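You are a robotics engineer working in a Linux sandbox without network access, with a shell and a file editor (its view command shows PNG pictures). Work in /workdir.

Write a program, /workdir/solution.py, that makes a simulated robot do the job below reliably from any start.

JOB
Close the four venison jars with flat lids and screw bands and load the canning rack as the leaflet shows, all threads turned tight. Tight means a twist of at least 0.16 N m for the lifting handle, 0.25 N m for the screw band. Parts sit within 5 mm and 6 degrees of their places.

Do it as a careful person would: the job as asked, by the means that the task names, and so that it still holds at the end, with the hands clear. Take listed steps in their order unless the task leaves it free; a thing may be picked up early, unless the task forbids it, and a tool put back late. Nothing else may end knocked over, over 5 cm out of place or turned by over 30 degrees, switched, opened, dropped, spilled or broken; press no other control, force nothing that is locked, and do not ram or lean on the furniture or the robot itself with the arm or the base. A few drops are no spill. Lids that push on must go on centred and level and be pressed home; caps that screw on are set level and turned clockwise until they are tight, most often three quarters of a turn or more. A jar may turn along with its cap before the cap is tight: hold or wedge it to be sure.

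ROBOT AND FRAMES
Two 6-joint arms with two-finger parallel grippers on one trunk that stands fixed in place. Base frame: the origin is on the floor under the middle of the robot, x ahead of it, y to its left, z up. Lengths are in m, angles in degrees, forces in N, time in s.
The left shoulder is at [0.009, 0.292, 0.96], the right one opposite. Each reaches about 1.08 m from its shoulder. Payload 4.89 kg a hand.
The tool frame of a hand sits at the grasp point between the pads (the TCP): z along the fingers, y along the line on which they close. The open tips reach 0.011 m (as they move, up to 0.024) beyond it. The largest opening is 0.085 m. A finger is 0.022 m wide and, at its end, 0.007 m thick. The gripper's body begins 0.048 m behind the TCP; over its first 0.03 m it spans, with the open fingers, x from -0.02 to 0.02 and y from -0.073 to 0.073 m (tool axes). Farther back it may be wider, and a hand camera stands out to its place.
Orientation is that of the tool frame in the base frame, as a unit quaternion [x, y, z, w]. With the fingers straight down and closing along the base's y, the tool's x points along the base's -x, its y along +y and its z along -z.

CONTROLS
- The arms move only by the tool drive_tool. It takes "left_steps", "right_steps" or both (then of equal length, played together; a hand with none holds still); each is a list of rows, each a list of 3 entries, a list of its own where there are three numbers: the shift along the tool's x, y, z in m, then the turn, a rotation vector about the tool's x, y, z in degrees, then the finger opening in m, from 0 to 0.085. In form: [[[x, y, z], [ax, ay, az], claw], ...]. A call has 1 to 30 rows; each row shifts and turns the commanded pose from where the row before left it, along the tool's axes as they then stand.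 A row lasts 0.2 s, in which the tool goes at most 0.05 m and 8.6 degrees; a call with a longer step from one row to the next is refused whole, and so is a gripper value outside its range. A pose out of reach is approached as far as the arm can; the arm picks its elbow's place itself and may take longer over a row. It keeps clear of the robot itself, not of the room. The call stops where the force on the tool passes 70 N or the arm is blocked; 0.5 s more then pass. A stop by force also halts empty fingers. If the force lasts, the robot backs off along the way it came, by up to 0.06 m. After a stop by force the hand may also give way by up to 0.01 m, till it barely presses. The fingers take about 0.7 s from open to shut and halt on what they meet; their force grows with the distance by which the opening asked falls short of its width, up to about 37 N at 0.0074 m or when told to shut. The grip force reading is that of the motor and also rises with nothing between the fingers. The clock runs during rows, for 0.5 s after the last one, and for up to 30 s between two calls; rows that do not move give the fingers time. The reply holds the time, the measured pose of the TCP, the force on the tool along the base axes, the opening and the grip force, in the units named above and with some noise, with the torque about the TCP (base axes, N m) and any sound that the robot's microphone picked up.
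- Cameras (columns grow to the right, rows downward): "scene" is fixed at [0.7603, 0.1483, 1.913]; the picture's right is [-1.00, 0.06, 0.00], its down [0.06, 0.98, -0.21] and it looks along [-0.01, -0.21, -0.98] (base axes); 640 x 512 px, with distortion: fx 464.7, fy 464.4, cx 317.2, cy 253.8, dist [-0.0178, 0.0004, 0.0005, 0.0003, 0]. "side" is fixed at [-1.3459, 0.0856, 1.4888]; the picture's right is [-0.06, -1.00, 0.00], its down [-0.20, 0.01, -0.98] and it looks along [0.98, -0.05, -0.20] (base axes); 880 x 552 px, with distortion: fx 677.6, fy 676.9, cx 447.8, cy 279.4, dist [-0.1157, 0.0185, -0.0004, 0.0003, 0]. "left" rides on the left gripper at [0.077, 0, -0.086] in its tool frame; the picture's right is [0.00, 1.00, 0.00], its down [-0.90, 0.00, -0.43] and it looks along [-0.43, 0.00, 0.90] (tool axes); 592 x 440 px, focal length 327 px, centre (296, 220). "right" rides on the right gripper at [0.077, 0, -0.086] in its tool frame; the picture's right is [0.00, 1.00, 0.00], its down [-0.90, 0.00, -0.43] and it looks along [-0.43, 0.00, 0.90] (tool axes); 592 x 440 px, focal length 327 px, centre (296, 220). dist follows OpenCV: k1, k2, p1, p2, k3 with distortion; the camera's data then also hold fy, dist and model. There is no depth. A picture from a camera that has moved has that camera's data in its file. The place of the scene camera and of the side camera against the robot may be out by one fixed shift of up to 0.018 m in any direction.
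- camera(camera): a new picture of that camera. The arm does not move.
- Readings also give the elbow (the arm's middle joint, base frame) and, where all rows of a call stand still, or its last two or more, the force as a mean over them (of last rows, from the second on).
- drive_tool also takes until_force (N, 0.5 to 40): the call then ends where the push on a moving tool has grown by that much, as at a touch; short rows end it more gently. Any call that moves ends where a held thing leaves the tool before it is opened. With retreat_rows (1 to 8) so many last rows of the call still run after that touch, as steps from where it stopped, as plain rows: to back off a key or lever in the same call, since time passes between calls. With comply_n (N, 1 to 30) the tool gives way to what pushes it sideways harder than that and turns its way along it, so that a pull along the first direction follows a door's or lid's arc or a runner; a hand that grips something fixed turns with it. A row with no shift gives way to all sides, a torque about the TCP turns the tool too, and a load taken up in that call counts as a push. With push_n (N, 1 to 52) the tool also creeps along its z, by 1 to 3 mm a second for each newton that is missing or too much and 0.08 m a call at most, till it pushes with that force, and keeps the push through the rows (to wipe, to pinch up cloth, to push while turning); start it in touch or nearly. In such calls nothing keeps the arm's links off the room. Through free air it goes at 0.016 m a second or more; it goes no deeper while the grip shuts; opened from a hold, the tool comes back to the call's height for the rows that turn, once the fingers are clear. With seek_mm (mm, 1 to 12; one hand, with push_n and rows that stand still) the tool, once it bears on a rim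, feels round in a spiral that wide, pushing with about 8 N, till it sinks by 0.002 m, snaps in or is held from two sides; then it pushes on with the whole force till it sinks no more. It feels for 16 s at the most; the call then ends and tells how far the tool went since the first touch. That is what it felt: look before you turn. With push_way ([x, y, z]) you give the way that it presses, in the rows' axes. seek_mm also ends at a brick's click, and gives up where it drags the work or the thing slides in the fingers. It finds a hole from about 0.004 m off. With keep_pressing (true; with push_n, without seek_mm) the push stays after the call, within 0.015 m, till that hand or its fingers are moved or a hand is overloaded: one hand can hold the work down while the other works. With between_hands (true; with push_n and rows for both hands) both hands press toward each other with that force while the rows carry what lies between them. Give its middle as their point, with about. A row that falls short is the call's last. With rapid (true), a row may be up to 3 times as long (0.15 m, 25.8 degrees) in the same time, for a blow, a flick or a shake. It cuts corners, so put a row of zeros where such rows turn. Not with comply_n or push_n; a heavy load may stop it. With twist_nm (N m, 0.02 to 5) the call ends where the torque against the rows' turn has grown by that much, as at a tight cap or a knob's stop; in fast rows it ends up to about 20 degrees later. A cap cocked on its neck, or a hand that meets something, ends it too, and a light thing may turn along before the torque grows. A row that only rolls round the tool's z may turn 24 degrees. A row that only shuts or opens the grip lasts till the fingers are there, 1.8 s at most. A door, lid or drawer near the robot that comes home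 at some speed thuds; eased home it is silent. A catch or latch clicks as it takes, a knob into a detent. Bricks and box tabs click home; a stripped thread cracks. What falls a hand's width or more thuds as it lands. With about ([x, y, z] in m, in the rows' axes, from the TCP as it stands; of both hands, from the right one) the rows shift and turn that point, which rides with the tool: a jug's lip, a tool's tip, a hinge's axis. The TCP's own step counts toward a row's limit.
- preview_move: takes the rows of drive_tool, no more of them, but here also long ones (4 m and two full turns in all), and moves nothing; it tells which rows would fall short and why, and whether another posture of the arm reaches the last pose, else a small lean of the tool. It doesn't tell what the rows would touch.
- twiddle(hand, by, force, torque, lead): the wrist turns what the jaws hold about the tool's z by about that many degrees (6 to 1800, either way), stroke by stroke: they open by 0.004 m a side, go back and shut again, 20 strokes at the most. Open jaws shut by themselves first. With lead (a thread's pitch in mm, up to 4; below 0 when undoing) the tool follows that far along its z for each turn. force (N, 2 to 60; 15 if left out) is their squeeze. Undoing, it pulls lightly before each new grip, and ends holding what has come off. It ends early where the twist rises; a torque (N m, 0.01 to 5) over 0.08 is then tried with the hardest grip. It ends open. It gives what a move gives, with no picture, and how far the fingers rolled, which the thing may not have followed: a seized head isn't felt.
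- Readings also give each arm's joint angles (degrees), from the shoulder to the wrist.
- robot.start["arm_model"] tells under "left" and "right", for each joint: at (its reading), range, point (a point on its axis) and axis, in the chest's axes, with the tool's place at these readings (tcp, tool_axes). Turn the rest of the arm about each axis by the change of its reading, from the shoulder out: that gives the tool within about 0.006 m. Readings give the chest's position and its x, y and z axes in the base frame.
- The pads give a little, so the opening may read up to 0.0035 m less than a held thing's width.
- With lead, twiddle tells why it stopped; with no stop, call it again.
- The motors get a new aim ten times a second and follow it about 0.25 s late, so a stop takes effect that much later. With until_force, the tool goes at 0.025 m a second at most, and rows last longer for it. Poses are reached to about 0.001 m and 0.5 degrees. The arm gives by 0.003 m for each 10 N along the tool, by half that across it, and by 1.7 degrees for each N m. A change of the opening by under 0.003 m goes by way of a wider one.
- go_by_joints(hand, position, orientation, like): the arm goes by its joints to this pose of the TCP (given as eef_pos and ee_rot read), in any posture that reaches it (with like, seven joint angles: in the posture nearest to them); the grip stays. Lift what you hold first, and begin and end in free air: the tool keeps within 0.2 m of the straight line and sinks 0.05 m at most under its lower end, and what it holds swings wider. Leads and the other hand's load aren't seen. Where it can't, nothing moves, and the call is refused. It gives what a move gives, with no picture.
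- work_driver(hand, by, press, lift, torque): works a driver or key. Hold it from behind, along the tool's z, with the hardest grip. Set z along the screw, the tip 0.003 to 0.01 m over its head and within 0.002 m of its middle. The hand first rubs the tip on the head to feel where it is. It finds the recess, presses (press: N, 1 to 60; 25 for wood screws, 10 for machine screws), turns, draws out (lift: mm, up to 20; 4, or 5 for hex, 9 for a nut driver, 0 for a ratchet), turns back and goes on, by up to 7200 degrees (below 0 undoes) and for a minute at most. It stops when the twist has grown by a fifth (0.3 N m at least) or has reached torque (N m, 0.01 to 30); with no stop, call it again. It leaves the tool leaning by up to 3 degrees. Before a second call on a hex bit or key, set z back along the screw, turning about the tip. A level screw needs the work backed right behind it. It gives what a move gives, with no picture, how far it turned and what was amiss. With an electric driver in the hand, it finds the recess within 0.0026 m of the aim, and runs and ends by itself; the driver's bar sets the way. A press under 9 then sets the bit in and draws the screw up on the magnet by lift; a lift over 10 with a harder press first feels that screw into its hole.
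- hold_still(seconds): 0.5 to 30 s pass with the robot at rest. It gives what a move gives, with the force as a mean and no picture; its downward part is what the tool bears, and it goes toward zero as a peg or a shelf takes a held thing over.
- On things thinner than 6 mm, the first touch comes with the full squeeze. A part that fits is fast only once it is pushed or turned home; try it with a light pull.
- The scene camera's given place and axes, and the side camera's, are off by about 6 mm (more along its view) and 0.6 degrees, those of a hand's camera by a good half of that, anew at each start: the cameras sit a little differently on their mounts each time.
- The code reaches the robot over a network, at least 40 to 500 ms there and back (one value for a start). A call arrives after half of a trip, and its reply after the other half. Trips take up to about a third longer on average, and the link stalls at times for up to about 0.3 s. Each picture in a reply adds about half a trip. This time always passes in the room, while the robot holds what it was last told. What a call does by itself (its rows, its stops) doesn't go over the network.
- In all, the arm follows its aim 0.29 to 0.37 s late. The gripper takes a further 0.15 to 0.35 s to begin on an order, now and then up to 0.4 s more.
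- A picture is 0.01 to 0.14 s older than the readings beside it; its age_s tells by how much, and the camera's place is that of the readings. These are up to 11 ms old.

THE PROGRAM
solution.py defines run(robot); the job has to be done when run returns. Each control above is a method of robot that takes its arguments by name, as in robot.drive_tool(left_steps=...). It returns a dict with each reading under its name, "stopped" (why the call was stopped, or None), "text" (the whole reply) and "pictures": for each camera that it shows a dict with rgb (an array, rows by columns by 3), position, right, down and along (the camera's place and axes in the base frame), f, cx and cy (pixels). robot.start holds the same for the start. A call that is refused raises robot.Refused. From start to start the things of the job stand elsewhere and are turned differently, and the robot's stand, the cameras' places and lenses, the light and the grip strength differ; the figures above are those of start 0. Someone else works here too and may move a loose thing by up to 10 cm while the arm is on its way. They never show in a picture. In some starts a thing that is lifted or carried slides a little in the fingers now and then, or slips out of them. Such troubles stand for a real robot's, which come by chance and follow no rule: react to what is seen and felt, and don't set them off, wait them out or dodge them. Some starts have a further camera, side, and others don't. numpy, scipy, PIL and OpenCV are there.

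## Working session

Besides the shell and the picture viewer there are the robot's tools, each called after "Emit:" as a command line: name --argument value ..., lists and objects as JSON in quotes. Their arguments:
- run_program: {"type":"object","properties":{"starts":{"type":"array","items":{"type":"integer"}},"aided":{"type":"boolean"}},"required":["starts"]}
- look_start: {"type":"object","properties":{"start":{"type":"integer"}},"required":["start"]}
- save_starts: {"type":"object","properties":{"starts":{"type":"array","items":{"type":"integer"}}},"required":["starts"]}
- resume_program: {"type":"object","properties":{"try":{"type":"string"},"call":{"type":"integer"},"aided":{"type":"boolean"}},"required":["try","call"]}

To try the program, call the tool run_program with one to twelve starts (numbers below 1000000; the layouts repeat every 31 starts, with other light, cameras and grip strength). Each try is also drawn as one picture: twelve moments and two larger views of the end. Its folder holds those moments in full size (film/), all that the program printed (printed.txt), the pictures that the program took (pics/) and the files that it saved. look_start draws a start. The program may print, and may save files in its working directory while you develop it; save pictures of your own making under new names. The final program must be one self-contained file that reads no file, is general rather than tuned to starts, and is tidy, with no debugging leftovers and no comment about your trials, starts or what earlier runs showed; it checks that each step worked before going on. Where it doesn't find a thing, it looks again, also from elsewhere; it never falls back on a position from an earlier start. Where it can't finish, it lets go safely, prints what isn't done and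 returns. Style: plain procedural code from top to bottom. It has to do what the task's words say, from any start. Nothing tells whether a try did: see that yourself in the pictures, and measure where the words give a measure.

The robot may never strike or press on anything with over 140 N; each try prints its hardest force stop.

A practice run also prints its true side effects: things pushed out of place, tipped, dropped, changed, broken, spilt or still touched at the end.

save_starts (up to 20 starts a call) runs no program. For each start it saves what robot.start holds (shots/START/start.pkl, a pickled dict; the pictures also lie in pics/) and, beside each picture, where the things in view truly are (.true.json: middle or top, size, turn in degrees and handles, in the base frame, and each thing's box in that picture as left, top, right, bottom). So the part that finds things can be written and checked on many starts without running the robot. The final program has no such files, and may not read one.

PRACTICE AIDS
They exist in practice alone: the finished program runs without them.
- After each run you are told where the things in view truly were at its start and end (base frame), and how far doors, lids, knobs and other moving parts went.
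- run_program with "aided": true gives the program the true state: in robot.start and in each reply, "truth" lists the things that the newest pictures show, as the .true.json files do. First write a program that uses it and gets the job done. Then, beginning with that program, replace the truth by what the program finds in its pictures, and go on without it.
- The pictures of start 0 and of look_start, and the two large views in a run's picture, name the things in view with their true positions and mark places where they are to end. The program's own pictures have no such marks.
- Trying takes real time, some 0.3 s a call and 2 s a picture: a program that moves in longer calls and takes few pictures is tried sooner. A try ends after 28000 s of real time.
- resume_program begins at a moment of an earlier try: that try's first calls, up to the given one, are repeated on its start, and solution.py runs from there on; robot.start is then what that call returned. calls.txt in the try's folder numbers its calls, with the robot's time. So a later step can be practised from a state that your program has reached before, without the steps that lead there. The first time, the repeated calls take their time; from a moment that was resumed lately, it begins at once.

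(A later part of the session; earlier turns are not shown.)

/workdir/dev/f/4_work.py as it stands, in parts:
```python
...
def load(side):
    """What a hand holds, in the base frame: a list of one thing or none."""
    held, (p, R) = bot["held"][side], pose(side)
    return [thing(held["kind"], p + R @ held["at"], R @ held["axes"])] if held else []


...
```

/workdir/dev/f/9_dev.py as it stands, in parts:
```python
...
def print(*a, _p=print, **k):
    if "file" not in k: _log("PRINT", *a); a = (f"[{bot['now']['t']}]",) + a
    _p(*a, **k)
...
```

```bash
cd /workdir; export PYTHONPATH=$PYTHONPATH:/workdir/dev; cat > dev/g/land.py <<'E'
import sys,glob,re,pickle,numpy as np
for d in sorted(sum([glob.glob(f'/workdir/runs/{r}*') for r in sys.argv[2:]],[])):
    L=open(d+'/log.txt').read().split('\n')
    for i,l in enumerate(L):
        m=re.search(r'FAULT (\w+) ([\d.]+) \[(.*)\]',l)
        if m and m.group(1)==sys.argv[1]:
            p=np.array(m.group(3).split(),float)
            v=[re.search(r'look (\S+)',x).group(1) for x in L[i:] if 'look v' in x][1]
            T=[t for t in pickle.load(open(f'{d}/{v}.pkl','rb'))['truth'] if t['name'].endswith(m.group(1)) and t['centre'][2]<1.0 and (abs(t['centre'][2]-0.932)>0.0005 or t['tilt']>1)]
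            print(d[-7:],m.group(2),v[:4],[(t['centre'],t['tilt'],round(float(np.linalg.norm((t['centre']-p)[:2])),2)) for t in T])
E
python dev/g/land.py lid 032; grep -B8 "met something" runs/032_start35/log.txt | cut -c1-200;  grep -B12 -A3 "passed\|70 N" runs/032_start43/log.txt | cut -c1-200; grep -h SHORT runs/032*/log.txt | awk '{print $4,$5,$6}' | sort | uniq -c
```

```text
start35 0.087 v059 [([0.867, -0.179, 0.922], 17, 0.03)]
start35 0.037 v073 [([0.867, -0.179, 0.922], 17, 0.12)]
start35 0.092 v098 [([0.862, -0.187, 0.921], 170, 0.04)]
start37 0.037 v058 []
start37 0.062 v067 [([0.926, -0.091, 0.928], 16, 0.03)]
start37 0.086 v076 [([0.875, -0.232, 0.916], 180, 0.06)]
start41 0.062 v055 [([0.825, -0.08, 0.922], 19, 0.04)]
start41 0.062 v064 [([0.825, -0.08, 0.922], 19, 0.1), ([0.871, -0.151, 0.92], 11, 0.05)]
start41 0.063 v107 [([0.799, -0.092, 0.916], 0, 0.02)]
start41 0.063 v116 [([0.95, -0.08, 0.926], 10, 0.03)]
start42 0.037 v059 []
start42 0.086 v068 [([0.831, -0.22, 0.925], 162, 0.09)]
start43 0.062 v054 [([0.833, -0.161, 0.918], 4, 0.07)]
start43 0.063 v067 [([0.926, -0.104, 0.925], 9, 0.04)]
start43 0.037 v089 [([0.985, -0.17, 0.928], 19, 0.03)]
start44 0.087 v054 []
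start44 0.088 v063 [([0.852, -0.042, 0.918], 4, 0.04)]
start44 0.063 v076 [([0.888, -0.21, 0.921], 14, 0.05)]
start45 0.062 v060 [([0.827, 0.032, 0.925], 9, 0.04)]
start45 0.063 v077 []
start45 0.062 v086 [([0.881, -0.008, 0.922], 180, 0.05)]
start46 0.037 v062 []
start46 0.063 v071 []
[245.2 583] look v028_left_pick
[245.2 584]   again jar -> jar [0.6145 0.1781 0.9601] az -180 tilt 0.0 e 0.52 c 0.78 err [ 0.5 -0.9  0.1] ttilt 0 moved [-0.4 -0.3  0.7]
[247.9 587]   grip 0.0 0.0596 43.4
[249.0 589] FAULT jar 0.038 [0.6153 0.1784 0.992 ]
[252.7 593]   SHORT left pick load_jar [  2.  -2. -24.] slack 0.24
[256.5 599] look v029_left_checkrack
[256.5 600]   again rack -> rack [ 0.667  -0.0002  0.9438] az -180 tilt 0.0 e 0.69 c 1.00 err [ 0.  -0.2  5.8] ttilt 0 moved [ 0.1 -0.1 -0.6]
[262.5]   #73 move<g left {'until_force': 12} [0.7312, -0.0004, 1.0503] F [-0.4, -0.3, -1.9] M [-0.02, -0.04, 0.01] w 0.0493 row 15 (left hand): the force on the tool changed by as muc
[262.5 608] PRINT While loading a jar: the left arm met something on its way.
[1837.9]   #765 tighten_band<follow_leaflet right {'push_n': 52, 'keep_pressing': True} [0.6585, 0.0606, 0.9651] F [-5.6, -2.3, 50.3] M [-0.02, 0.31, 0.0] w 0.0879 
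[1842.9]   #767 roll<tighten_band right {'twist_nm': 0.9} [0.6588, 0.0605, 0.9649] F [-2.1, -1.1, 54.3] M [-0.06, 0.32, 0.32] w 0.0886 
[1844.1 3074]   SHORT right tighten_band follow_leaflet [ 0.  0. -6.] slack 0.119
[1845.5]   #769 move<g right {} [0.6593, 0.0588, 0.983] F [1.1, -0.9, -0.2] M [0.02, 0.05, 0.03] w 0.0854 row 4 (right hand): the held thing left the tool; the comma
[1859.6]   #776 touch<tighten_band right {'until_force': 6} [0.6583, 0.0584, 0.9683] F [-0.1, 0.6, -0.2] M [0.01, -0.02, -0.03] w 0.0854 row 19 (right hand): the force on the tool changed by as mu
[1862.4]   #777 tighten_band<follow_leaflet right {'push_n': 52, 'keep_pressing': True} [0.659, 0.0592, 0.9654] F [-4.7, -4.3, 52.6] M [0.1, 0.16, -0.02] w 0.0886 
[1865.1]   #779 roll<tighten_band right {'twist_nm': 0.35} [0.6603, 0.0597, 0.9669] F [-2.1, -2.4, 6.1] M [0.07, -0.11, -0.01] w 0.0869 row 3 (right hand): the torque grew by the amount asked; th
[1869.3 3108] STEP #782 tightening a band 3 [4, 4, 4, 3] loose boha
[1873.2 3112] look v130_right_lookfor
[1873.2 3113]   again band -> band [ 0.5929 -0.008   1.0061] az -180 tilt 0.0 e 0.69 c 0.73 err [ 0.9  0.  -1.9] ttilt 0 moved [ 1.1  1.8 -2.6]
[1889.9]   #791 touch<tighten_band right {'until_force': 6} [0.5931, -0.0081, 0.9675] F [-0.3, -0.6, 0.8] M [-0.01, -0.02, 0.04] w 0.085 row 19 (right hand): the force on the tool changed by as mu
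[1892.8]   #792 tighten_band<follow_leaflet right {'push_n': 52, 'keep_pressing': True} [0.5935, -0.0074, 0.9652] F [-4.6, -0.6, 50.6] M [0.0, 0.51, 0.06] w 0.0888 
[1896.9]   #794 roll<tighten_band right {'twist_nm': 0.9} [0.5951, -0.006, 0.9666] F [-3.5, -0.2, 5.8] M [0.03, -0.13, 0.02] w 0.0869 row 10 (right hand): the force on the tool passed its limit
[1911.2]   #801 touch<tighten_band right {'until_force': 6} [0.5944, -0.0065, 0.9667] F [-0.6, -0.3, 2.9] M [0.07, -0.03, 0.01] w 0.0856 row 19 (right hand): the force on the tool changed by as mu
[1914.0]   #802 tighten_band<follow_leaflet right {'push_n': 52, 'keep_pressing': True} [0.5947, -0.0059, 0.9647] F [-4.9, -3.3, 52.6] M [-0.03, 0.23, -0.02] w 0.0879 
[1916.7]   #804 roll<tighten_band right {'twist_nm': 0.35} [0.5955, -0.0058, 0.9661] F [-1.7, 0.4, 4.5] M [0.01, -0.19, 0.0] w 0.0866 row 3 (right hand): the torque grew by the amount asked; th
      8 left park travel
      3 left pick load_jar
      1 left release load_jar
      4 left screw_handle follow_leaflet
      3 left travel check_rack
      4 left travel insert
     34 left travel peer
      5 right park travel
      3 right pick cover
      5 right release recover
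      3 right rise pick
      2 right rise recover
      1 right rise screw_band
     15 right tighten_band follow_leaflet
     10 right travel cover
     32 right travel peer
     13 right travel pick
```

```bash
cd /workdir; ls; ls dev dev/f dev/g; wc -l dev/f/*; ls runs | tail -30
```

```text
__pycache__
dev
pics
runs
shots
solution.py
start0
dev:
a.png
b.png
build.sh
coll.py
core.py
data.py
ed.py
f
f_027
g
geo.py
kin.py
lib0.py
lib1.py
m0.png
m1.png
m2.png
m3.png
mkr.py
mkx.sh
mm.py
montage.py
off.py
p
q
summ.py
t1.py
t2.py
t3.py
t4.py
t5.py
t6.py
t7.py
t8.py

dev/f:
1_head.py
2_vision.py
3_find.py
4_work.py
9_dev.py
x_drop.py
x_early.py

dev/g:
bowl.py
cand.py
cast.py
gr.py
held.py
ins.py
land.py
marg.py
neg.py
reach.py
t1.py
t2.py
t3.py
t4.py
t5.py
t6.py
t7.py
tr.py
tw.py
x_tight.py
  271 dev/f/1_head.py
  271 dev/f/2_vision.py
  220 dev/f/3_find.py
  449 dev/f/4_work.py
   62 dev/f/9_dev.py
   21 dev/f/x_drop.py
   21 dev/f/x_early.py
 1315 total
028_start26
028_start27
028_start28
028_start29
028_start30
028_start47
028_start50
028_start51
029_start23
029_start27
029_start32
029_start33
029_start34
029_start35
029_start36
029_start37
029_start38
029_start39
029_start40
029_start51
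030_start37
031_start37
032_start35
032_start37
032_start41
032_start42
032_start43
032_start44
032_start45
032_start46
```

```bash
cd /workdir; cat dev/f/1_head.py
```

```text
"""Loads the canning rack: four jars, a flat lid and a screw band on each, then the lifting handle.

Things are found by fitting their outlines to the edges in the cameras' pictures. The left hand
moves the jars and the handle, the right hand the lids and the bands. Lengths are in m, angles in
degrees; a height counts from the counter.
"""
import cv2
import numpy as np
from scipy.spatial.transform import Rotation

SIDES = ("left", "right")
UP = np.array([0.0, 0.0, 1.0])
OPEN, SHUT = 0.085, 0.0
ARM = 0.817  # upper arm and forearm together
WRIST = 0.242  # from the TCP back to where the last two joints' axes meet

# A hand's camera in the tool frame: its place, and its right, down and along as columns.
EYE = np.array([0.077, 0.0, -0.086])
LENS = np.array([[0, 1, 0], [-0.9026, 0, -0.4305], [-0.4305, 0, 0.9026]]).T
LENS_TILT = 25.5

# Each thing as a solid round its own z: places along z from its origin, and the radius at each.
SOLID = {"jar": ((-0.046, 0.046), (0.030, 0.030)),
         "lid": ((-0.0025, 0.0025), (0.027, 0.027)),
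         "band": ((-0.008, 0.008), (0.031, 0.031)),
         "handle": ((-0.060, 0.039, 0.040, 0.060), (0.009, 0.009, 0.028, 0.028)),
         "rack": ((-0.030, 0.0, 0.001, 0.019), (0.104, 0.104, 0.010, 0.010)),
         "bowl": ((-0.125, -0.100, -0.070, 0.0), (0.060, 0.095, 0.112, 0.130))}
WORKTOP = 0.914
WORKTOP_TINT = (1.04, 1.0, 0.915)
PLATE = 0.030

# The height of a thing's middle once it is set in its place.
SEAT = {"jar": 0.052, "lid": 0.0975, "band": 0.0995, "handle": 0.099}
BAND_HOME = 0.094

# How well edges and colour must agree to confirm a thing that is expected, and to accept one found anywhere.
CONFIRM = {"jar": (0.29, 0.3), "lid": (0.5, 0.45), "band": (0.35, 0.45), "handle": (0.48, 0.45), "rack": (0.35, 0.45)}
ACCEPT = {"jar": (0.42, 0.68), "lid": (0.53, 0.6), "band": (0.5, 0.55), "handle": (0.53, 0.6), "bowl": (0.38, 0.6)}

bot = {}


class Trouble(Exception):
    """A step did not work out."""


# ---------------------------------------------------------------- geometry

def unit(v):
    return np.asarray(v, float) / max(np.linalg.norm(v), 1e-9)


def heading(angle):
    return np.array([np.cos(np.radians(angle)), np.sin(np.radians(angle)), 0.0])


def azimuth(v):
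    return np.degrees(np.arctan2(v[1], v[0]))


def wrap(angle, period=360.0):
    return (angle + period / 2) % period - period / 2


def turned(vector):
    return Rotation.from_rotvec(vector, degrees=True).as_matrix()


def swing(a, b):
    """The shortest turn from direction a to direction b, as a rotation vector."""
    return unit(np.cross(a, b)) * np.degrees(np.arccos(np.clip(a @ b, -1, 1)))


def apart(a, b):
    return np.linalg.norm((a - b)[:2])


def above(p, height):
    return np.array([p[0], p[1], bot["counter"] + height])


def attitude(yaw, lean=0.0, toward=0.0):
    """A hand with its camera on the side opposite to yaw and its fingers leaning from straight down."""
    return turned(lean * heading(toward - 90)) @ turned(yaw * UP) @ np.diag([-1.0, 1.0, -1.0])


def lying(yaw):
    """The axes of a thing that lies with its foot toward yaw."""
    return np.array([heading(yaw - 90), UP, -heading(yaw)]).T


def tip_reach(claw):
    return np.interp(claw, [0.018, 0.044, 0.054, 0.062, 0.072, 0.085], [0.0241, 0.0218, 0.0202, 0.0183, 0.0156, 0.0108])


def hand_boxes(claw):
    """The corners of boxes round the fingers and their links, then the body and camera, in the tool frame."""
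    gap, tip = claw / 2, tip_reach(claw)
    boxes = [((-0.011, 0.011), (gap, gap + 0.007), (tip - 0.040, tip)),
             ((-0.011, 0.011), (gap, gap + 0.014), (tip - 0.050, tip - 0.007)),
             ((-0.020, 0.020), (gap - 0.005, gap + 0.034), (-0.070, tip - 0.041)),
             ((-0.020, 0.020), (0.0, 0.073), (-0.100, -0.048)),
             ((-0.036, 0.036), (0.0, 0.036), (-0.240, -0.090)),
             ((-0.055, 0.099), (0.0, 0.017), (-0.116, -0.084))]
    return np.array([[[x, sign * y, z] for x in xs for y in ys for z in zs]
                     for xs, ys, zs in boxes for sign in (1, -1)])


# ---------------------------------------------------------------- moving

def pose(side):
    now = bot["now"]
    return np.array(now[side + "_eef_pos"]), Rotation.from_quat(now[side + "_ee_rot"]).as_matrix()


def width(side):
    return bot["now"][side + "_grip_width"]


def twist(side):
    return bot["now"][side + "_moment"][2]


def arm_heading(side, p):
    """The yaw at which a hand that points down at p has its last joint in the middle of its range."""
    v = p - bot["shoulder"][side]
    offset = np.degrees(np.arcsin(min(0.133 / np.hypot(v[0], v[1]), 1)))
    return azimuth(v) + (offset if side == "left" else -offset)


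def lean_and_yaw(side, p, R):
    """An orientation as a lean (two numbers) and a yaw that lies within the last joint's range."""
    lean, middle = swing(-UP, R[:, 2]), arm_heading(side, p - WRIST * R[:, 2])
    return np.r_[lean[:2], middle + wrap(azimuth(-(turned(-lean) @ R)[:, 0]) - middle)]


def forearm_end(side, p, R):
    wrist = p - WRIST * R[:, 2]
    across = heading(arm_heading(side, wrist) - 90)
    return wrist - 0.1 * unit(np.cross(across, R[:, 2])) + (0.127 if side == "right" else -0.127) * across


def slack(side, p, R):
    """By how much the arm is short of being straight."""
    return ARM - np.linalg.norm(forearm_end(side, p, R) - bot["shoulder"][side])


def wall_gap(side, p, R):
    """How far the forearm's end stays short of the last lids and bands, behind which the wall begins."""
    way, limit = bot["wall"]
    return limit - forearm_end(side, p, R) @ way


def reachable(side, p, R):
    """Whether a hand can take this pose, and draw back from it."""
    wrist = p - WRIST * R[:, 2]
    yaw = lean_and_yaw(side, p, R)[2] - arm_heading(side, wrist)
    in_range = min(slack(side, p, R), slack(side, p - 0.06 * R[:, 2], R)) > 0.005 and abs(yaw) < 166
    return in_range and apart(wrist, bot["shoulder"][side]) > 0.3 and wrist[0] > 0.24 and wall_gap(side, p, R) > 0.025


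def within_reach(side, p, R):
    """The point p, drawn toward the shoulder as far as the arm needs to get there."""
    while slack(side, p, R) < 0.003:
        p = p - 0.002 * heading(arm_heading(side, p - WRIST * R[:, 2]))
    return p


def row(side, shift=(0, 0, 0), turn=(0, 0, 0)):
    return [np.round(shift, 7).tolist(), np.round(turn, 5).tolist(), float(bot["claw"][side])]


def drive(side, rows, **options):
    """Plays rows; gives the reason if they were stopped."""
    for first in range(0, len(rows), 30):
        try:
            bot["now"] = bot["robot"].drive_tool(**{side + "_steps": rows[first:first + 30]}, **options)
        except bot["robot"].Refused as refusal:
            raise Trouble(f"a move was refused ({refusal})") from None
        if bot["held"][side] and width(side) < 0.006:
            kind, bot["held"][side] = bot["held"][side]["kind"], None
            bot["last seen"] = pose(side)[0]
            raise Trouble(f"the {kind} slipped out of the fingers")
        if bot["now"]["stopped"]:
            break
    return bot["now"]["stopped"]


def move(side, p, R=None, step=0.03, **options):
    """A straight move through free air."""
    for _ in range(3):
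        here, axes = pose(side)
        start, end = lean_and_yaw(side, here, axes), lean_and_yaw(side, p, axes if R is None else R)
        turn = np.linalg.norm((end - start)[:2]) + abs(end[2] - start[2])
        count = int(max(np.linalg.norm(p - here) / step, turn / 8.4)) + 1
        rows = []
        for between in [*np.linspace(np.r_[here, start], np.r_[p, end], count + 1)[1:], np.r_[p, end]]:
            then = turned([between[3], between[4], 0]) @ attitude(between[5])
            shift = within_reach(side, between[:3], then) - here
            shift = unit(shift) * min(np.linalg.norm(shift), 0.049)
            rows.append(row(side, shift @ axes, Rotation.from_matrix(axes.T @ then).as_rotvec(degrees=True)))
            here, axes = here + shift, then
        stopped = drive(side, rows, **options)
        if not stopped:
            return
        if "left the tool" not in stopped:
            break
    raise Trouble(f"the {side} arm met something on its way")


def settle(side, p, R):
    """Moves to a pose and corrects what is left."""
    for _ in range(4):
        move(side, p, R)
        if np.linalg.norm(pose(side)[0] - p) < 0.0005:
            break
    if np.linalg.norm(pose(side)[0] - p) > 0.003:
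        raise Trouble(f"the {side} arm falls short of its aim")


def safe_height(side):
    """The z at which a hand and its load pass over all that stands on the counter."""
    load = bot["held"][side]
    hangs = np.linalg.norm(load["at"]) + SOLID[load["kind"]][0][-1] + 0.005 if load else 0.0
    return bot["counter"] + 0.12 + max(hangs, 0.045)


def rise(side):
    here = pose(side)[0]
    if here[2] < safe_height(side) - 0.005:
        move(side, np.r_[here[:2], safe_height(side)])
    if pose(side)[0][2] < safe_height(side) - 0.015:
        raise Trouble(f"the {side} hand does not come up")


def home(side):
    return above((0.36, 0.42 if side == "left" else -0.34), 0.3)


def park(side):
    if np.linalg.norm(pose(side)[0] - home(side)) > 0.02:
        rise(side)
        move(side, home(side), attitude(arm_heading(side, home(side))))


def travel(side, p, R):
    """Goes up, across and down, with the other arm out of the way."""
    park("right" if side == "left" else "left")
    rise(side)
    move(side, np.r_[p[:2], max(p[2], safe_height(side))], R)
    if p[2] < safe_height(side) - 0.002:
        move(side, p, R, step=0.005, until_force=12)


def grip(side, claw):
    bot["claw"][side] = claw
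    drive(side, [row(side)])


def touch(side, shift, force=3.0, step=0.002):
    """Moves till the hand feels something; tells whether it did."""
    count = int(np.linalg.norm(shift) / step) + 1
    return bool(drive(side, [row(side, shift @ pose(side)[1] / count)] * count, until_force=force))


def roll(side, angle, step, **options):
    """Turns a hand about its fingers' direction; positive is clockwise, seen from behind."""
    count = int(np.ceil(abs(angle) / step))
    return drive(side, [row(side, turn=(0, 0, angle / count))] * count, **options)
```

```bash
cd /workdir; cat dev/f/2_vision.py
```

```text
# ---------------------------------------------------------------- pictures

def balanced(rgb, casts):
    """A picture without its camera's colour cast, judged by the counter in this picture and the earlier ones."""
    pixels = rgb[rgb.max(2) < 250] + 1
    pixels = pixels[pixels.sum(1) >= np.percentile(pixels.sum(1), 60)]
    casts.append(np.median(pixels / pixels[:, 1:2], 0) / WORKTOP_TINT)
    return rgb / np.median(casts, 0).astype(np.float32)


def look(camera):
    """A new picture with its camera's geometry and a mask of what the fingers leave free."""
    picture = bot["robot"].camera(camera=camera)["pictures"][camera]
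    rgb = np.asarray(picture["rgb"], np.float32)
    light = cv2.GaussianBlur(np.log(balanced(rgb, bot["casts"].setdefault(camera, [])) + 25), (0, 0), 0.6)
    view = {"light": light, "median": float(np.median(light)), "free": np.ones(light.shape[:2], np.float32),
            "glare": (rgb.max(2) > 235).astype(np.float32),
            "eye": np.array(picture["position"]),
            "axes": np.array([picture["right"], picture["down"], picture["along"]]).T,
            "f": np.array([picture["f"], picture.get("fy", picture["f"])]),
            "middle": np.array([picture["cx"], picture["cy"]]),
            "barrel": picture["dist"][0] if "dist" in picture else 0.0}
    if camera not in SIDES:
        return view
    p, R = pose(camera)[0], view["axes"] @ LENS.T
    view = remount({**view, "eye": p + R @ EYE}, bot["mount"][camera])
    return masked(view, p + hand_boxes(width(camera))[:8] @ R.T)


def peer(side, target, distance, R=None):
    """Looks at a point with a hand's camera, from above unless the hand's attitude is given."""
    if R is None:
        away = apart(target, bot["shoulder"][side])
        toward = arm_heading(side, target) + (-30 if away > 0.47 else 180)
        R = attitude(toward + 180, LENS_TILT + np.interp(away, [0.83, 0.93], [0, 15]), toward)
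    travel(side, target - R @ (distance * LENS[:, 2] + EYE + [0.025, 0, 0]), R)
    return look(side)


def masked(view, bodies):
    """The view without what these convex bodies (sets of points) hide."""
    hidden = np.zeros(view["free"].shape, np.uint8)
    for body in bodies:
        body = body[(body - view["eye"]) @ view["axes"][:, 2] > 0.01]
        if len(body):
            cv2.fillConvexPoly(hidden, cv2.convexHull(project(view, body).astype(np.int32)), 1)
    return {**view, "free": view["free"] * (1 - cv2.dilate(hidden, np.ones((7, 7), np.uint8)))}


def remount(view, mount):
    return {**view, "eye": view["eye"] + view["axes"] @ mount[:3], "axes": view["axes"] @ turned(mount[3:])}


def project(view, points):
    local = (points - view["eye"]) @ view["axes"]
    flat = local[..., :2] / np.maximum(local[..., 2:], 1e-3)
    bulge = 1 + view["barrel"] * np.minimum((flat ** 2).sum(-1, keepdims=True), 2)
    return view["middle"] + view["f"] * flat * bulge


def sample(image, pixels):
    pixels = np.clip(pixels, -9, 9999).astype(np.float32)
    return cv2.remap(image, pixels[..., 0], pixels[..., 1], cv2.INTER_LINEAR)


def colour_match(kind, view, pixels):
    """How well these pixels have the colour of this kind of thing, from 0 to 1."""
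    light = sample(view["light"], pixels)
    red, yellow = light[..., 0] - light[..., 1], light[..., 1] - light[..., 2]
    dark = view["median"] - light.mean(-1)
    grey = np.minimum((0.19 - red) / 0.06, (0.30 - yellow) / 0.08)
    match = {"jar": np.minimum((red - 0.09) / 0.12, (0.24 - yellow) / 0.08),
             "band": np.maximum((yellow - 0.35) / 0.2, 0.4 * sample(view["glare"], pixels)),
             "handle": np.minimum(grey, (dark - 0.25) / 0.2)}.get(kind, grey)
    return np.clip(match, 0, 1)


# ---------------------------------------------------------------- models of the things

def thing(kind, at, axes=np.eye(3)):
    """A thing's pose: its middle, and its axes with z pointing to its top."""
    return {"kind": kind, "at": np.array(at, float), "axes": axes}


def ring(radius, z, count=48):
    """A circle as short strokes, each a pair of points."""
    angle = (np.arange(count)[:, None] + [-0.05, 0.05]) * 2 * np.pi / count
    return np.stack([radius * np.cos(angle), radius * np.sin(angle), z + 0 * angle], -1)


def tube(radius, low, high, eye, count=48, faces=True):
    """The edges of a cylinder round z that show from the eye; without faces, only its contour."""
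    away = max(np.hypot(eye[0], eye[1]), 1e-6)
    strokes = []
    for z, face_shows in ((low, eye[2] < low), (high, eye[2] > high)):
        edge = ring(radius, z, count)
        near = edge[:, 0, :2] @ eye[:2] > radius ** 2
        strokes.append(edge[(near | face_shows) if faces else (near != face_shows)])
    if away > 1.2 * radius:
        steps = int((high - low) / 0.003 * away / np.linalg.norm(eye)) + 1
        z = low + (high - low) * (np.arange(steps)[:, None, None] + [[0.45], [0.55]]) / steps
        spread = np.degrees(np.arccos(radius / away))
        strokes += [radius * heading(azimuth(eye) + turn) + z * UP for turn in (spread, -spread)]
    return np.concatenate(strokes)


def block(half, rounding, eye):
    """The contour of a box with rounded edges, as seen from the eye."""
    core, strokes = np.array(half) - rounding, []
    for along, first, second in (np.roll(np.eye(3), k, 0) for k in range(3)):
        for a, b in ((first, second), (first, -second), (-first, second), (-first, -second)):
            corner = core * (a + b)
            if ((eye - corner) @ a) * ((eye - corner) @ b) < 0:
                out = unit(np.cross(along, eye - corner))
                steps = np.arange(-core @ along + 0.001, core @ along, 0.002)[:, None, None] + [[-1e-4], [1e-4]]
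                strokes.append(corner + rounding * out * np.sign(out @ (a + b)) + steps * along)
    return np.concatenate(strokes)


def outline(kind, eye):
    """The edges that a thing shows to the eye, both in the thing's own frame."""
    if kind == "rack":
        strokes = [ring(0.104, 0, 96), ring(0.0104, 0.006, 32), ring(0.0028, 0.019, 20)]
        for hole, stage in zip(bot["holes"], bot["stage"]):
            band = hole + (BAND_HOME - PLATE) * UP
            if stage == 0:
                strokes.append(ring(0.032, 0) + hole)
            elif stage > 2:
                strokes.append(outline("band", eye - band) + band)
    elif kind == "jar":
        strokes = [tube(0.0235, -0.0385, 0.0205, eye), tube(0.030, -0.043, 0.024, eye, faces=False),
                   ring(0.023, 0.046), ring(0.0257, 0.046)]
    elif kind == "lid":
        strokes = [ring(0.0271, 0.002), ring(0.022, 0.0025), ring(0.0189, -0.0005)]
    elif kind == "band":
        strokes = [ring(0.0226, 0.0065), ring(0.0293, 0.0075), tube(0.031, -0.008, 0.005, eye, faces=False)]
    elif kind == "handle":
        strokes = [tube(0.0089, -0.060, -0.040, eye, 24), tube(0.006, -0.036, 0.038, eye, 0),
                   block((0.0276, 0.0087, 0.0096), 0.004, eye - 0.05 * UP) + 0.05 * UP]
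    else:
        strokes = [ring(0.128, 0, 120)]
    return np.concatenate(strokes)


def patches(kind):
    """Points of a thing, in its own frame, at which its colour shows."""
    if kind == "jar":
        return np.concatenate([ring(r, z, 12)[:, 0] for r, z in ((0.008, 0.02), (0.017, 0.02), (0.012, -0.005))])
    if kind == "handle":
        return np.array([[x, 0, z] for x in np.linspace(-0.023, 0.023, 9) for z in (0.046, 0.054)])
    return ring(*{"band": (0.026, 0.007), "lid": (0.0245, 0), "rack": (0.022, 0), "bowl": (0.11, 0)}[kind])[:, 0]


def body(part):
    """Points on a thing's surface, in the base frame."""
    return part["at"] + np.concatenate([ring(r, z, 16)[:, 0] for z, r in zip(*SOLID[part["kind"]])]) @ part["axes"].T


def room(points, parts):
    """How near the points come to any of these things."""
    gaps = [1.0]
    for part in parts:
        (x, y, z), (levels, radii) = ((points - part["at"]) @ part["axes"]).T, SOLID[part["kind"]]
        gaps.append(np.max([np.hypot(x, y) - np.interp(z, levels, radii), z - levels[-1], levels[0] - z], 0).min())
    return min(gaps)


# ---------------------------------------------------------------- finding and measuring

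def find_edges(view, strokes, reach):
    """For each stroke (in pixels): the likeliest edge across it, its normal, its weight, and whether it shows."""
    middle, along = strokes.mean(1), strokes[:, 1] - strokes[:, 0]
    along = along / np.maximum(np.linalg.norm(along, axis=1, keepdims=True), 1e-9)
    normal = along[:, ::-1] * [1, -1]
    offset = np.arange(-2.5 * reach - 2, 2.5 * reach + 2.1, 0.5)
    pixels = middle[:, None] + offset[:, None] * normal[:, None]
    light = sum(sample(view["light"], pixels + k * along[:, None]) for k in (-2, -1, 0, 1, 2)) / 5
    free = sample(view["free"], pixels) > 0.99
    step = np.linalg.norm(light[:, 2:] - light[:, :-2], axis=2) * (free[:, 2:] & free[:, :-2])
    before, here, after = step[:, :-2], step[:, 1:-1], step[:, 2:]
    peak = (here >= before) & (here > after) & (before > 0) & (after > 0)
    place = peak * (offset[2:-2] + 0.25 * (after - before) / np.maximum(2 * here - before - after, 1e-6))
    strength = here ** 2 / (here ** 2 + (0.5 * step.max(1, keepdims=True)) ** 2 + 0.025 ** 2)
    weight = peak * strength * np.exp(-0.5 * (place / reach) ** 2)
    best = np.arange(len(weight)), weight.argmax(1)
    shows = sample(view["free"], middle[:, None])[:, 0] > 0.99
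    return middle + place[best][:, None] * normal, normal, weight[best] * shows, shows


def fit(guess, views, leeway, frame=np.eye(3), reaches=(5, 4, 3, 2, 1.5, 1, 1)):
    """Moves a thing till its outline lies on the edges in the views.

    leeway: how far it may shift and turn along the frame's axes; six more let the camera's mount change too.
    The result also holds how well the edges and the colour agree.
    """
    def moved(u):
        x = np.r_[u * leeway, np.zeros(6)]
        return {**guess, "at": guess["at"] + frame @ x[:3], "axes": turned(frame @ x[3:6]) @ guess["axes"],
                "mount": x[6:12]}

    def drawn(u, shapes):
        part = moved(u)
        return [project(remount(view, part["mount"]), part["at"] + shape @ part["axes"].T)
                for view, shape in zip(views, shapes)]

    u = np.zeros(len(leeway))
    for reach in reaches:
        part = moved(u)
        shapes = [outline(part["kind"], (view["eye"] - part["at"]) @ part["axes"]) for view in views]
        edges = [find_edges(view, strokes, reach) for view, strokes in zip(views, drawn(u, shapes))]
        at, normal, weight, shows = map(np.concatenate, zip(*edges))
        misses = np.array([((np.concatenate(drawn(u + step, shapes)).mean(1) - at) * normal).sum(1)
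                           for step in np.vstack([0 * u, 0.01 * np.eye(len(u))])])
        slope, change = (misses[1:] - misses[0]) / 0.01, 0 * u
        for _ in range(5):
            trusted = slope * weight / (1 + ((misses[0] + change @ slope) / (0.5 * reach)) ** 2)
            change = -np.linalg.solve(trusted @ slope.T + 2 * np.eye(len(u)), trusted @ misses[0] + 2 * u)
        u = u + change
    spots = list(zip(views, drawn(u, [patches(guess["kind"])[None]] * len(views))))
    colour = np.concatenate([colour_match(guess["kind"], view, pixels) for view, pixels in spots], 1)
    free = np.concatenate([sample(view["free"], pixels) for view, pixels in spots], 1)
    return {**moved(u), "edges": weight.sum() / max(shows.sum(), 0.5 * len(shows)),
            "colour": (colour * free).sum() / max(free.sum(), 0.5 * free.size)}


def measure(guess, views, leeway, frame=np.eye(3)):
    """Like fit, but begun from several poses round the guess, since neighbouring edges look alike."""
    best = fit(guess, views, leeway, frame)
    for around in (guess, best):
        for step in np.diag(leeway)[np.array(leeway) > 0]:
            for x in (0.4 * step, -0.4 * step):
                start = thing(guess["kind"], around["at"] + frame @ x[:3], turned(frame @ x[3:]) @ around["axes"])
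                best = max(best, fit(start, views, leeway, frame, (3, 2, 1.5, 1, 1)), key=lambda part: part["edges"])
    return best


def seek(view, kind, attitudes, centre, half, count=1, grain=0.002):
    """Slides a thing's plan over a square round centre; gives its likeliest poses there."""
    plane = np.median((patches(kind) @ attitudes[0].T)[:, 2])
    plans = [outline(kind, 9 * axes[2]) @ axes.T for axes in attitudes]
    plans = [plan[np.abs(plan[:, 0, 2] - plane) < 0.022] for plan in plans]
    size = int(max(np.abs(plan[..., :2]).max() for plan in plans) / grain) + 2
    steps = grain * np.arange(-int(half / grain) - size, int(half / grain) + size + 1)
    grid = centre + np.stack(np.meshgrid(steps, steps, [0.0], indexing="ij"), -1)[:, :, 0]
    pixels = project(view, grid + plane * UP)
    free = cv2.erode((sample(view["free"], pixels) > 0.99).astype(np.float32), np.ones((5, 5)))
    blur = max(0.6 * grain * view["f"][0] / np.linalg.norm(centre - view["eye"]), 0.3)
    light = sample(cv2.GaussianBlur(view["light"], (0, 0), blur), pixels)
    gx, gy = cv2.Sobel(light, -1, 0, 1) / 8, cv2.Sobel(light, -1, 1, 0) / 8
    scale = free / ((gx ** 2 + gy ** 2).sum(2) + 0.015 ** 2)
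    cosines, sines = (cv2.GaussianBlur(f.sum(2) * scale, (0, 0), 0.7) for f in (gx ** 2 - gy ** 2, 2 * gx * gy))
    colour = colour_match(kind, view, pixels).astype(np.float32) * free

    def gather(field, points, values=1.0):
        stencil = np.zeros((2 * size + 1,) * 2, np.float32)
        np.add.at(stencil, tuple(np.round(points[:, :2] / grain).astype(int).T + size), values)
        return cv2.matchTemplate(field, stencil, cv2.TM_CCORR) / len(points)

    scores = []
    for axes, plan in zip(attitudes, plans):
        points, angle = plan.mean(1), 2 * np.radians(azimuth((plan[:, 1] - plan[:, 0]).T))
        edges = -gather(cosines, points, np.cos(angle)) - gather(sines, points, np.sin(angle))
        scores.append(edges / np.maximum(gather(free, points), 0.7) * gather(colour, patches(kind) @ axes.T))
    score, best, grid = np.max(scores, 0), np.argmax(scores, 0), grid[size:-size, size:-size]
    found = []
    while len(found) < count and score.max() > 0.1:
        cell = np.unravel_index(score.argmax(), score.shape)
        found.append({**thing(kind, grid[cell], attitudes[best[cell]]), "score": score[cell]})
        score[np.linalg.norm(grid - grid[cell], axis=2) < 0.04] = 0
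    return found
```

```bash
cd /workdir; cat dev/f/3_find.py
```

```text
def sure(part):
    edges, colour = CONFIRM[part["kind"]]
    return part["edges"] > edges and part["colour"] > colour


def clearest(parts):
    return max(parts, key=lambda part: part["edges"])


def upright(part):
    return part["axes"][2, 2] > 0.7


def reversed_thing(part):
    """The same thing end for end, with its coloured part left where it is."""
    pivot = {"jar": -0.009, "handle": 0.05}.get(part["kind"], 0.0)
    return thing(part["kind"], part["at"] + 2 * pivot * part["axes"][:, 2], part["axes"] * [1, -1, -1])


def sunk(jar):
    """How far a jar would reach into the counter."""
    axis = jar["axes"][:, 2]
    return max(bot["counter"] + 0.046 * abs(axis[2]) + 0.030 * np.hypot(*axis[:2]) - 0.006 - jar["at"][2], 0)


def merit(part):
    return part["edges"] - (15 * sunk(part) if part["kind"] == "jar" else 0)


def meat_contrast(jar, views):
    """How much darker the views are just inside the contour of a jar's meat than just outside."""
    steps = []
    for view in views:
        contour = tube(0.0235, -0.0295, 0.0295, (view["eye"] - jar["at"]) @ jar["axes"], faces=False).mean(1)
        pixels = project(view, jar["at"] + (np.multiply.outer([0.85, 1.2], contour) - 0.009 * UP) @ jar["axes"].T)
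        inside, outside = sample(view["light"], pixels).mean(-1)
        steps.append(np.mean(np.clip(outside - inside, -0.5, 0.5) * sample(view["free"], pixels).min(0)))
    return sum(steps) - 15 * sunk(jar)


def slanted_jar(jar, views):
    """Starts for fitting a jar that rests at any slant: the pose near this one that best covers its dark meat."""
    best = meat_contrast(jar, views)
    for jolt in np.random.default_rng(0).normal(size=(1500, 6)) * np.geomspace(1.5, 0.2, 1500)[:, None]:
        trial = thing("jar", jar["at"] + jolt[:3] * [0.005, 0.005, 0.01], turned(12 * jolt[3:]) @ jar["axes"])
        best, jar = max((best, jar), (meat_contrast(trial, views), trial), key=lambda pair: pair[0])
    return [thing("jar", jar["at"] + lift * UP, jar["axes"]) for lift in (-0.006, 0, 0.006)]


def scan(views, kind, spot, lenience):
    """All things of a kind round a spot whose outline fits both views."""
    rests = [] if kind == "handle" else [(-SOLID[kind][0][0], [np.eye(3)])]
    if kind in ("jar", "handle"):
        rests.append((SOLID[kind][1][0], [lying(yaw) for yaw in range(0, 360, 5 if kind == "handle" else 12)]))
    else:
        rests.append((0.1, [np.eye(3)]))
    edges, colour = ACCEPT[kind]
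    guesses = [(view, guess) for height, attitudes in rests for view in views
               for guess in seek(view, kind, attitudes, above(spot, height), 0.26, 6)]
    leeway, found = [0.004, 0.004, 0.004, 3, 3, 3], []
    for view, guess in guesses:
        if any(apart(guess["at"], part["at"]) < 0.01 and part["edges"] > 0.5 for part in found):
            continue
        ray = guess["at"] - view["eye"]
        starts = [thing(kind, guess["at"] + lift * ray / ray[2], guess["axes"]) for lift in (0, 0.016, PLATE)]
        if kind == "jar" and not upright(guess):
            if any(apart(starts[1]["at"], part["at"]) < 0.035 and merit(part) > 0.47 for part in found):
                continue
            starts += slanted_jar(starts[1], views)
            starts += [reversed_thing(start) for start in starts]
        part = max((fit(start, views, leeway) for start in starts), key=merit)
        if part["edges"] > 0.3 and part["colour"] > 0.4:
            ends = [part, reversed_thing(part)] if kind == "jar" and not upright(part) else [part]
            found.append(max([part] + [measure(end, views, leeway) for end in ends], key=merit))
    return [part for part in found if merit(part) > edges - lenience and part["colour"] > colour - 3 * lenience]


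def levelled(part):
    """A thing that stands or lies nearly level, made exactly so and given a fixed roll."""
    axis = part["axes"][:, 2]
    if upright(part):
        tilt = swing(UP, axis)
        return {**part, "axes": turned(tilt) if np.linalg.norm(tilt) > 5 else np.eye(3)}
    flat = lying(azimuth(-axis))
    return {**part, "axes": turned(swing(flat[:, 2], axis)) @ flat if abs(axis[2]) > 0.08 else flat}


def same(a, b):
    return a["kind"] == b["kind"] and np.linalg.norm(a["at"] - b["at"]) < (0.12 if a["kind"] == "handle" else 0.035)


def forget(part):
    bot["loose"] = [other for other in bot["loose"] if not same(other, part)]


def note(part):
    forget(part)
    if not any(same(part, other) for other in placed()):
        bot["loose"].append(levelled(part))


def survey(spot, lenience=0.0):
    """Looks down on a spot from two places and notes the loose things round it."""
    side = "left" if spot[1] > bot["rack"]["at"][1] else "right"
    shoulder = bot["shoulder"][side]
    out = azimuth(spot - shoulder)
    spot = above(shoulder + min(apart(spot, shoulder), 0.93) * heading(out), 0)
    views = [peer(side, spot + shift * heading(out + 90), 0.35) for shift in (0.04, -0.04)]
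    bot["loose"] = [part for part in bot["loose"] if apart(part["at"], spot) > 0.1 or part["kind"] == "bowl"]
    for kind in ACCEPT:
        for part in sorted(scan(views, kind, spot, lenience), key=merit):
            note(part)


def spots_round_rack(distance, first):
    return [bot["rack"]["at"] + distance * heading(angle) for angle in range(first, first + 360, 60)]


def find(kind):
    """The loose thing of this kind that is nearest to where one was last; looks round for one if need be."""
    last = bot["last seen"]
    spots = spots_round_rack(0.1, 0)[::2] + spots_round_rack(0.25, 0) + [bot["rack"]["at"] + 0.36 * heading(80)]
    spots.sort(key=lambda spot: apart(spot, bot["picked"].get(kind, last)))
    for spot, lenience in [(None, 0)] + [(spot, lenience) for lenience in (0, 0.04) for spot in spots]:
        if spot is not None:
            survey(spot, lenience)
        parts = [part for part in bot["loose"] if part["kind"] == kind]
        if parts:
            return min(parts, key=lambda part: apart(part["at"], last))
    bot["patience"] -= 5
    raise Trouble(f"no loose {kind} is to be seen")


def spot_again(view, part, half=0.02):
    """Measures a thing anew that should be at about this pose; None if it is not there."""
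    kind = part["kind"]
    if kind == "rack":
        yaws = range(-44, 45, 4) if 0 in bot["stage"] else [0, -3, 3] if max(bot["stage"]) > 2 else [0]
    else:
        yaws = range(-8, 9, 4) if kind == "handle" or not upright(part) else [0]
    leeway = [0.004, 0.004, 0.001, 0, 0, 3 if len(yaws) > 1 else 0]
    guesses = seek(view, kind, [turned(yaw * UP) @ part["axes"] for yaw in yaws], part["at"], half)
    seen = clearest(measure(guess, [view], leeway) for guess in [part] + guesses)
    return seen if sure(seen) else None


def look_for(side, part, half):
    """Like spot_again, from straight above and then from aslant."""
    for shift in ((0, 0, 0), (-0.05, 0.04, 0.02), (0.05, -0.04, 0.02)):
        seen = spot_again(peer(side, part["at"] + shift, 0.2), part, half)
        if seen:
            return seen
    raise Trouble(f"a {part['kind']} is not to be seen in its place")


# ---------------------------------------------------------------- the rack

def seat(kind, hole):
    """A thing as it sits in its place over one of the rack's holes."""
    rack = bot["rack"]
    return thing(kind, above(rack["at"] + rack["axes"] @ bot["holes"][hole], SEAT[kind]))


def placed():
    return [seat(kind, hole) for hole in range(4) for kind in ("jar", "lid", "band")[:bot["stage"][hole]]]


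def obstacles(but=None):
    return [part for part in bot["loose"] + placed() + [bot["rack"]] if not (but and same(part, but))]


def rack_yaw():
    return azimuth(bot["rack"]["axes"][:, 0])


def calibrate(side):
    """Looks at the rack from all round, which gives both its pose and how this hand's camera sits."""
    centre, views = bot["rack"]["at"], []
    ahead, way = arm_heading(side, centre), 1 if side == "right" else -1
    for yaw, lean, toward, distance in ((0, 20, 0, 0.31), (-60, 0, 0, 0.25), (-130, 0, 0, 0.33),
                                        (40, 0, 0, 0.36), (90, 0, 0, 0.25), (150, 20, -30, 0.27)):
        views.append(peer(side, centre, distance, attitude(ahead + way * yaw, lean, ahead + way * toward)))
    rack = spot_again(views[-1], bot["rack"], 0.11) or bot["rack"]
    rack = fit(rack, views, [0.01, 0.01, 0.01, 0, 0, 5] + [0.005] * 3 + [0.5] * 3, reaches=(6, 5, 4, 3, 2, 1.5, 1, 1))
    if rack["edges"] < 0.5:
        return False
    bot.update(rack=rack, counter=rack["at"][2] - PLATE)
    bot["mount"][side] = bot["mount"][side] + rack["mount"]
    return True


def find_rack():
    """Takes hints from the scene camera, or else sweeps the space ahead, till a hand's camera confirms the rack."""
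    attitudes, scene = [turned(yaw * UP) for yaw in range(-45, 45, 4)], look("scene")
    hints = seek(scene, "rack", attitudes, above((0.6, 0), PLATE), 0.35, 5, 0.003)
    hints.sort(key=lambda hint: -fit(hint, [scene], [0.01, 0.01, 0.01, 0, 0, 4], reaches=(2, 1.5, 1, 1))["edges"])
    sweep = [above((x, y), PLATE) for x in (0.65, 0.5) for y in (0.05, -0.15, 0.25)]
    for spot in [hint["at"] for hint in hints if hint["at"][0] < 0.8][:3] + sweep:
        view = peer("right", spot, 0.33)
        for guess in seek(view, "rack", attitudes, spot, 0.16, 3):
            bot["rack"] = measure(guess, [view], [0.004, 0.004, 0.01, 0, 0, 3])
            if sure(bot["rack"]) and all(calibrate(side) or calibrate(side) for side in ("right", "left")):
                return
    raise Trouble("the rack is not to be seen")


def check_rack(side):
    """Measures the rack anew from above, past its jars and the hand's load."""
    for yaw in (0, 90, -90):
        yaw += rack_yaw() - 90 * round((rack_yaw() - arm_heading(side, bot["rack"]["at"]) - 20) / 90)
        travel(side, above(bot["rack"]["at"] + 0.05 * heading(yaw), 0.22), attitude(yaw))
        view = look(side)
        bare = masked(view, [body(part) for part in placed() + load(side)])
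        rack = spot_again(view if min(bot["stage"]) > 2 else bare, bot["rack"], 0.11)
        if rack:
            bot["rack"] = measure(rack, [bare], [0.004, 0.004, 0.001, 0, 0, 0])
            return
    raise Trouble("the rack is not to be seen")
```

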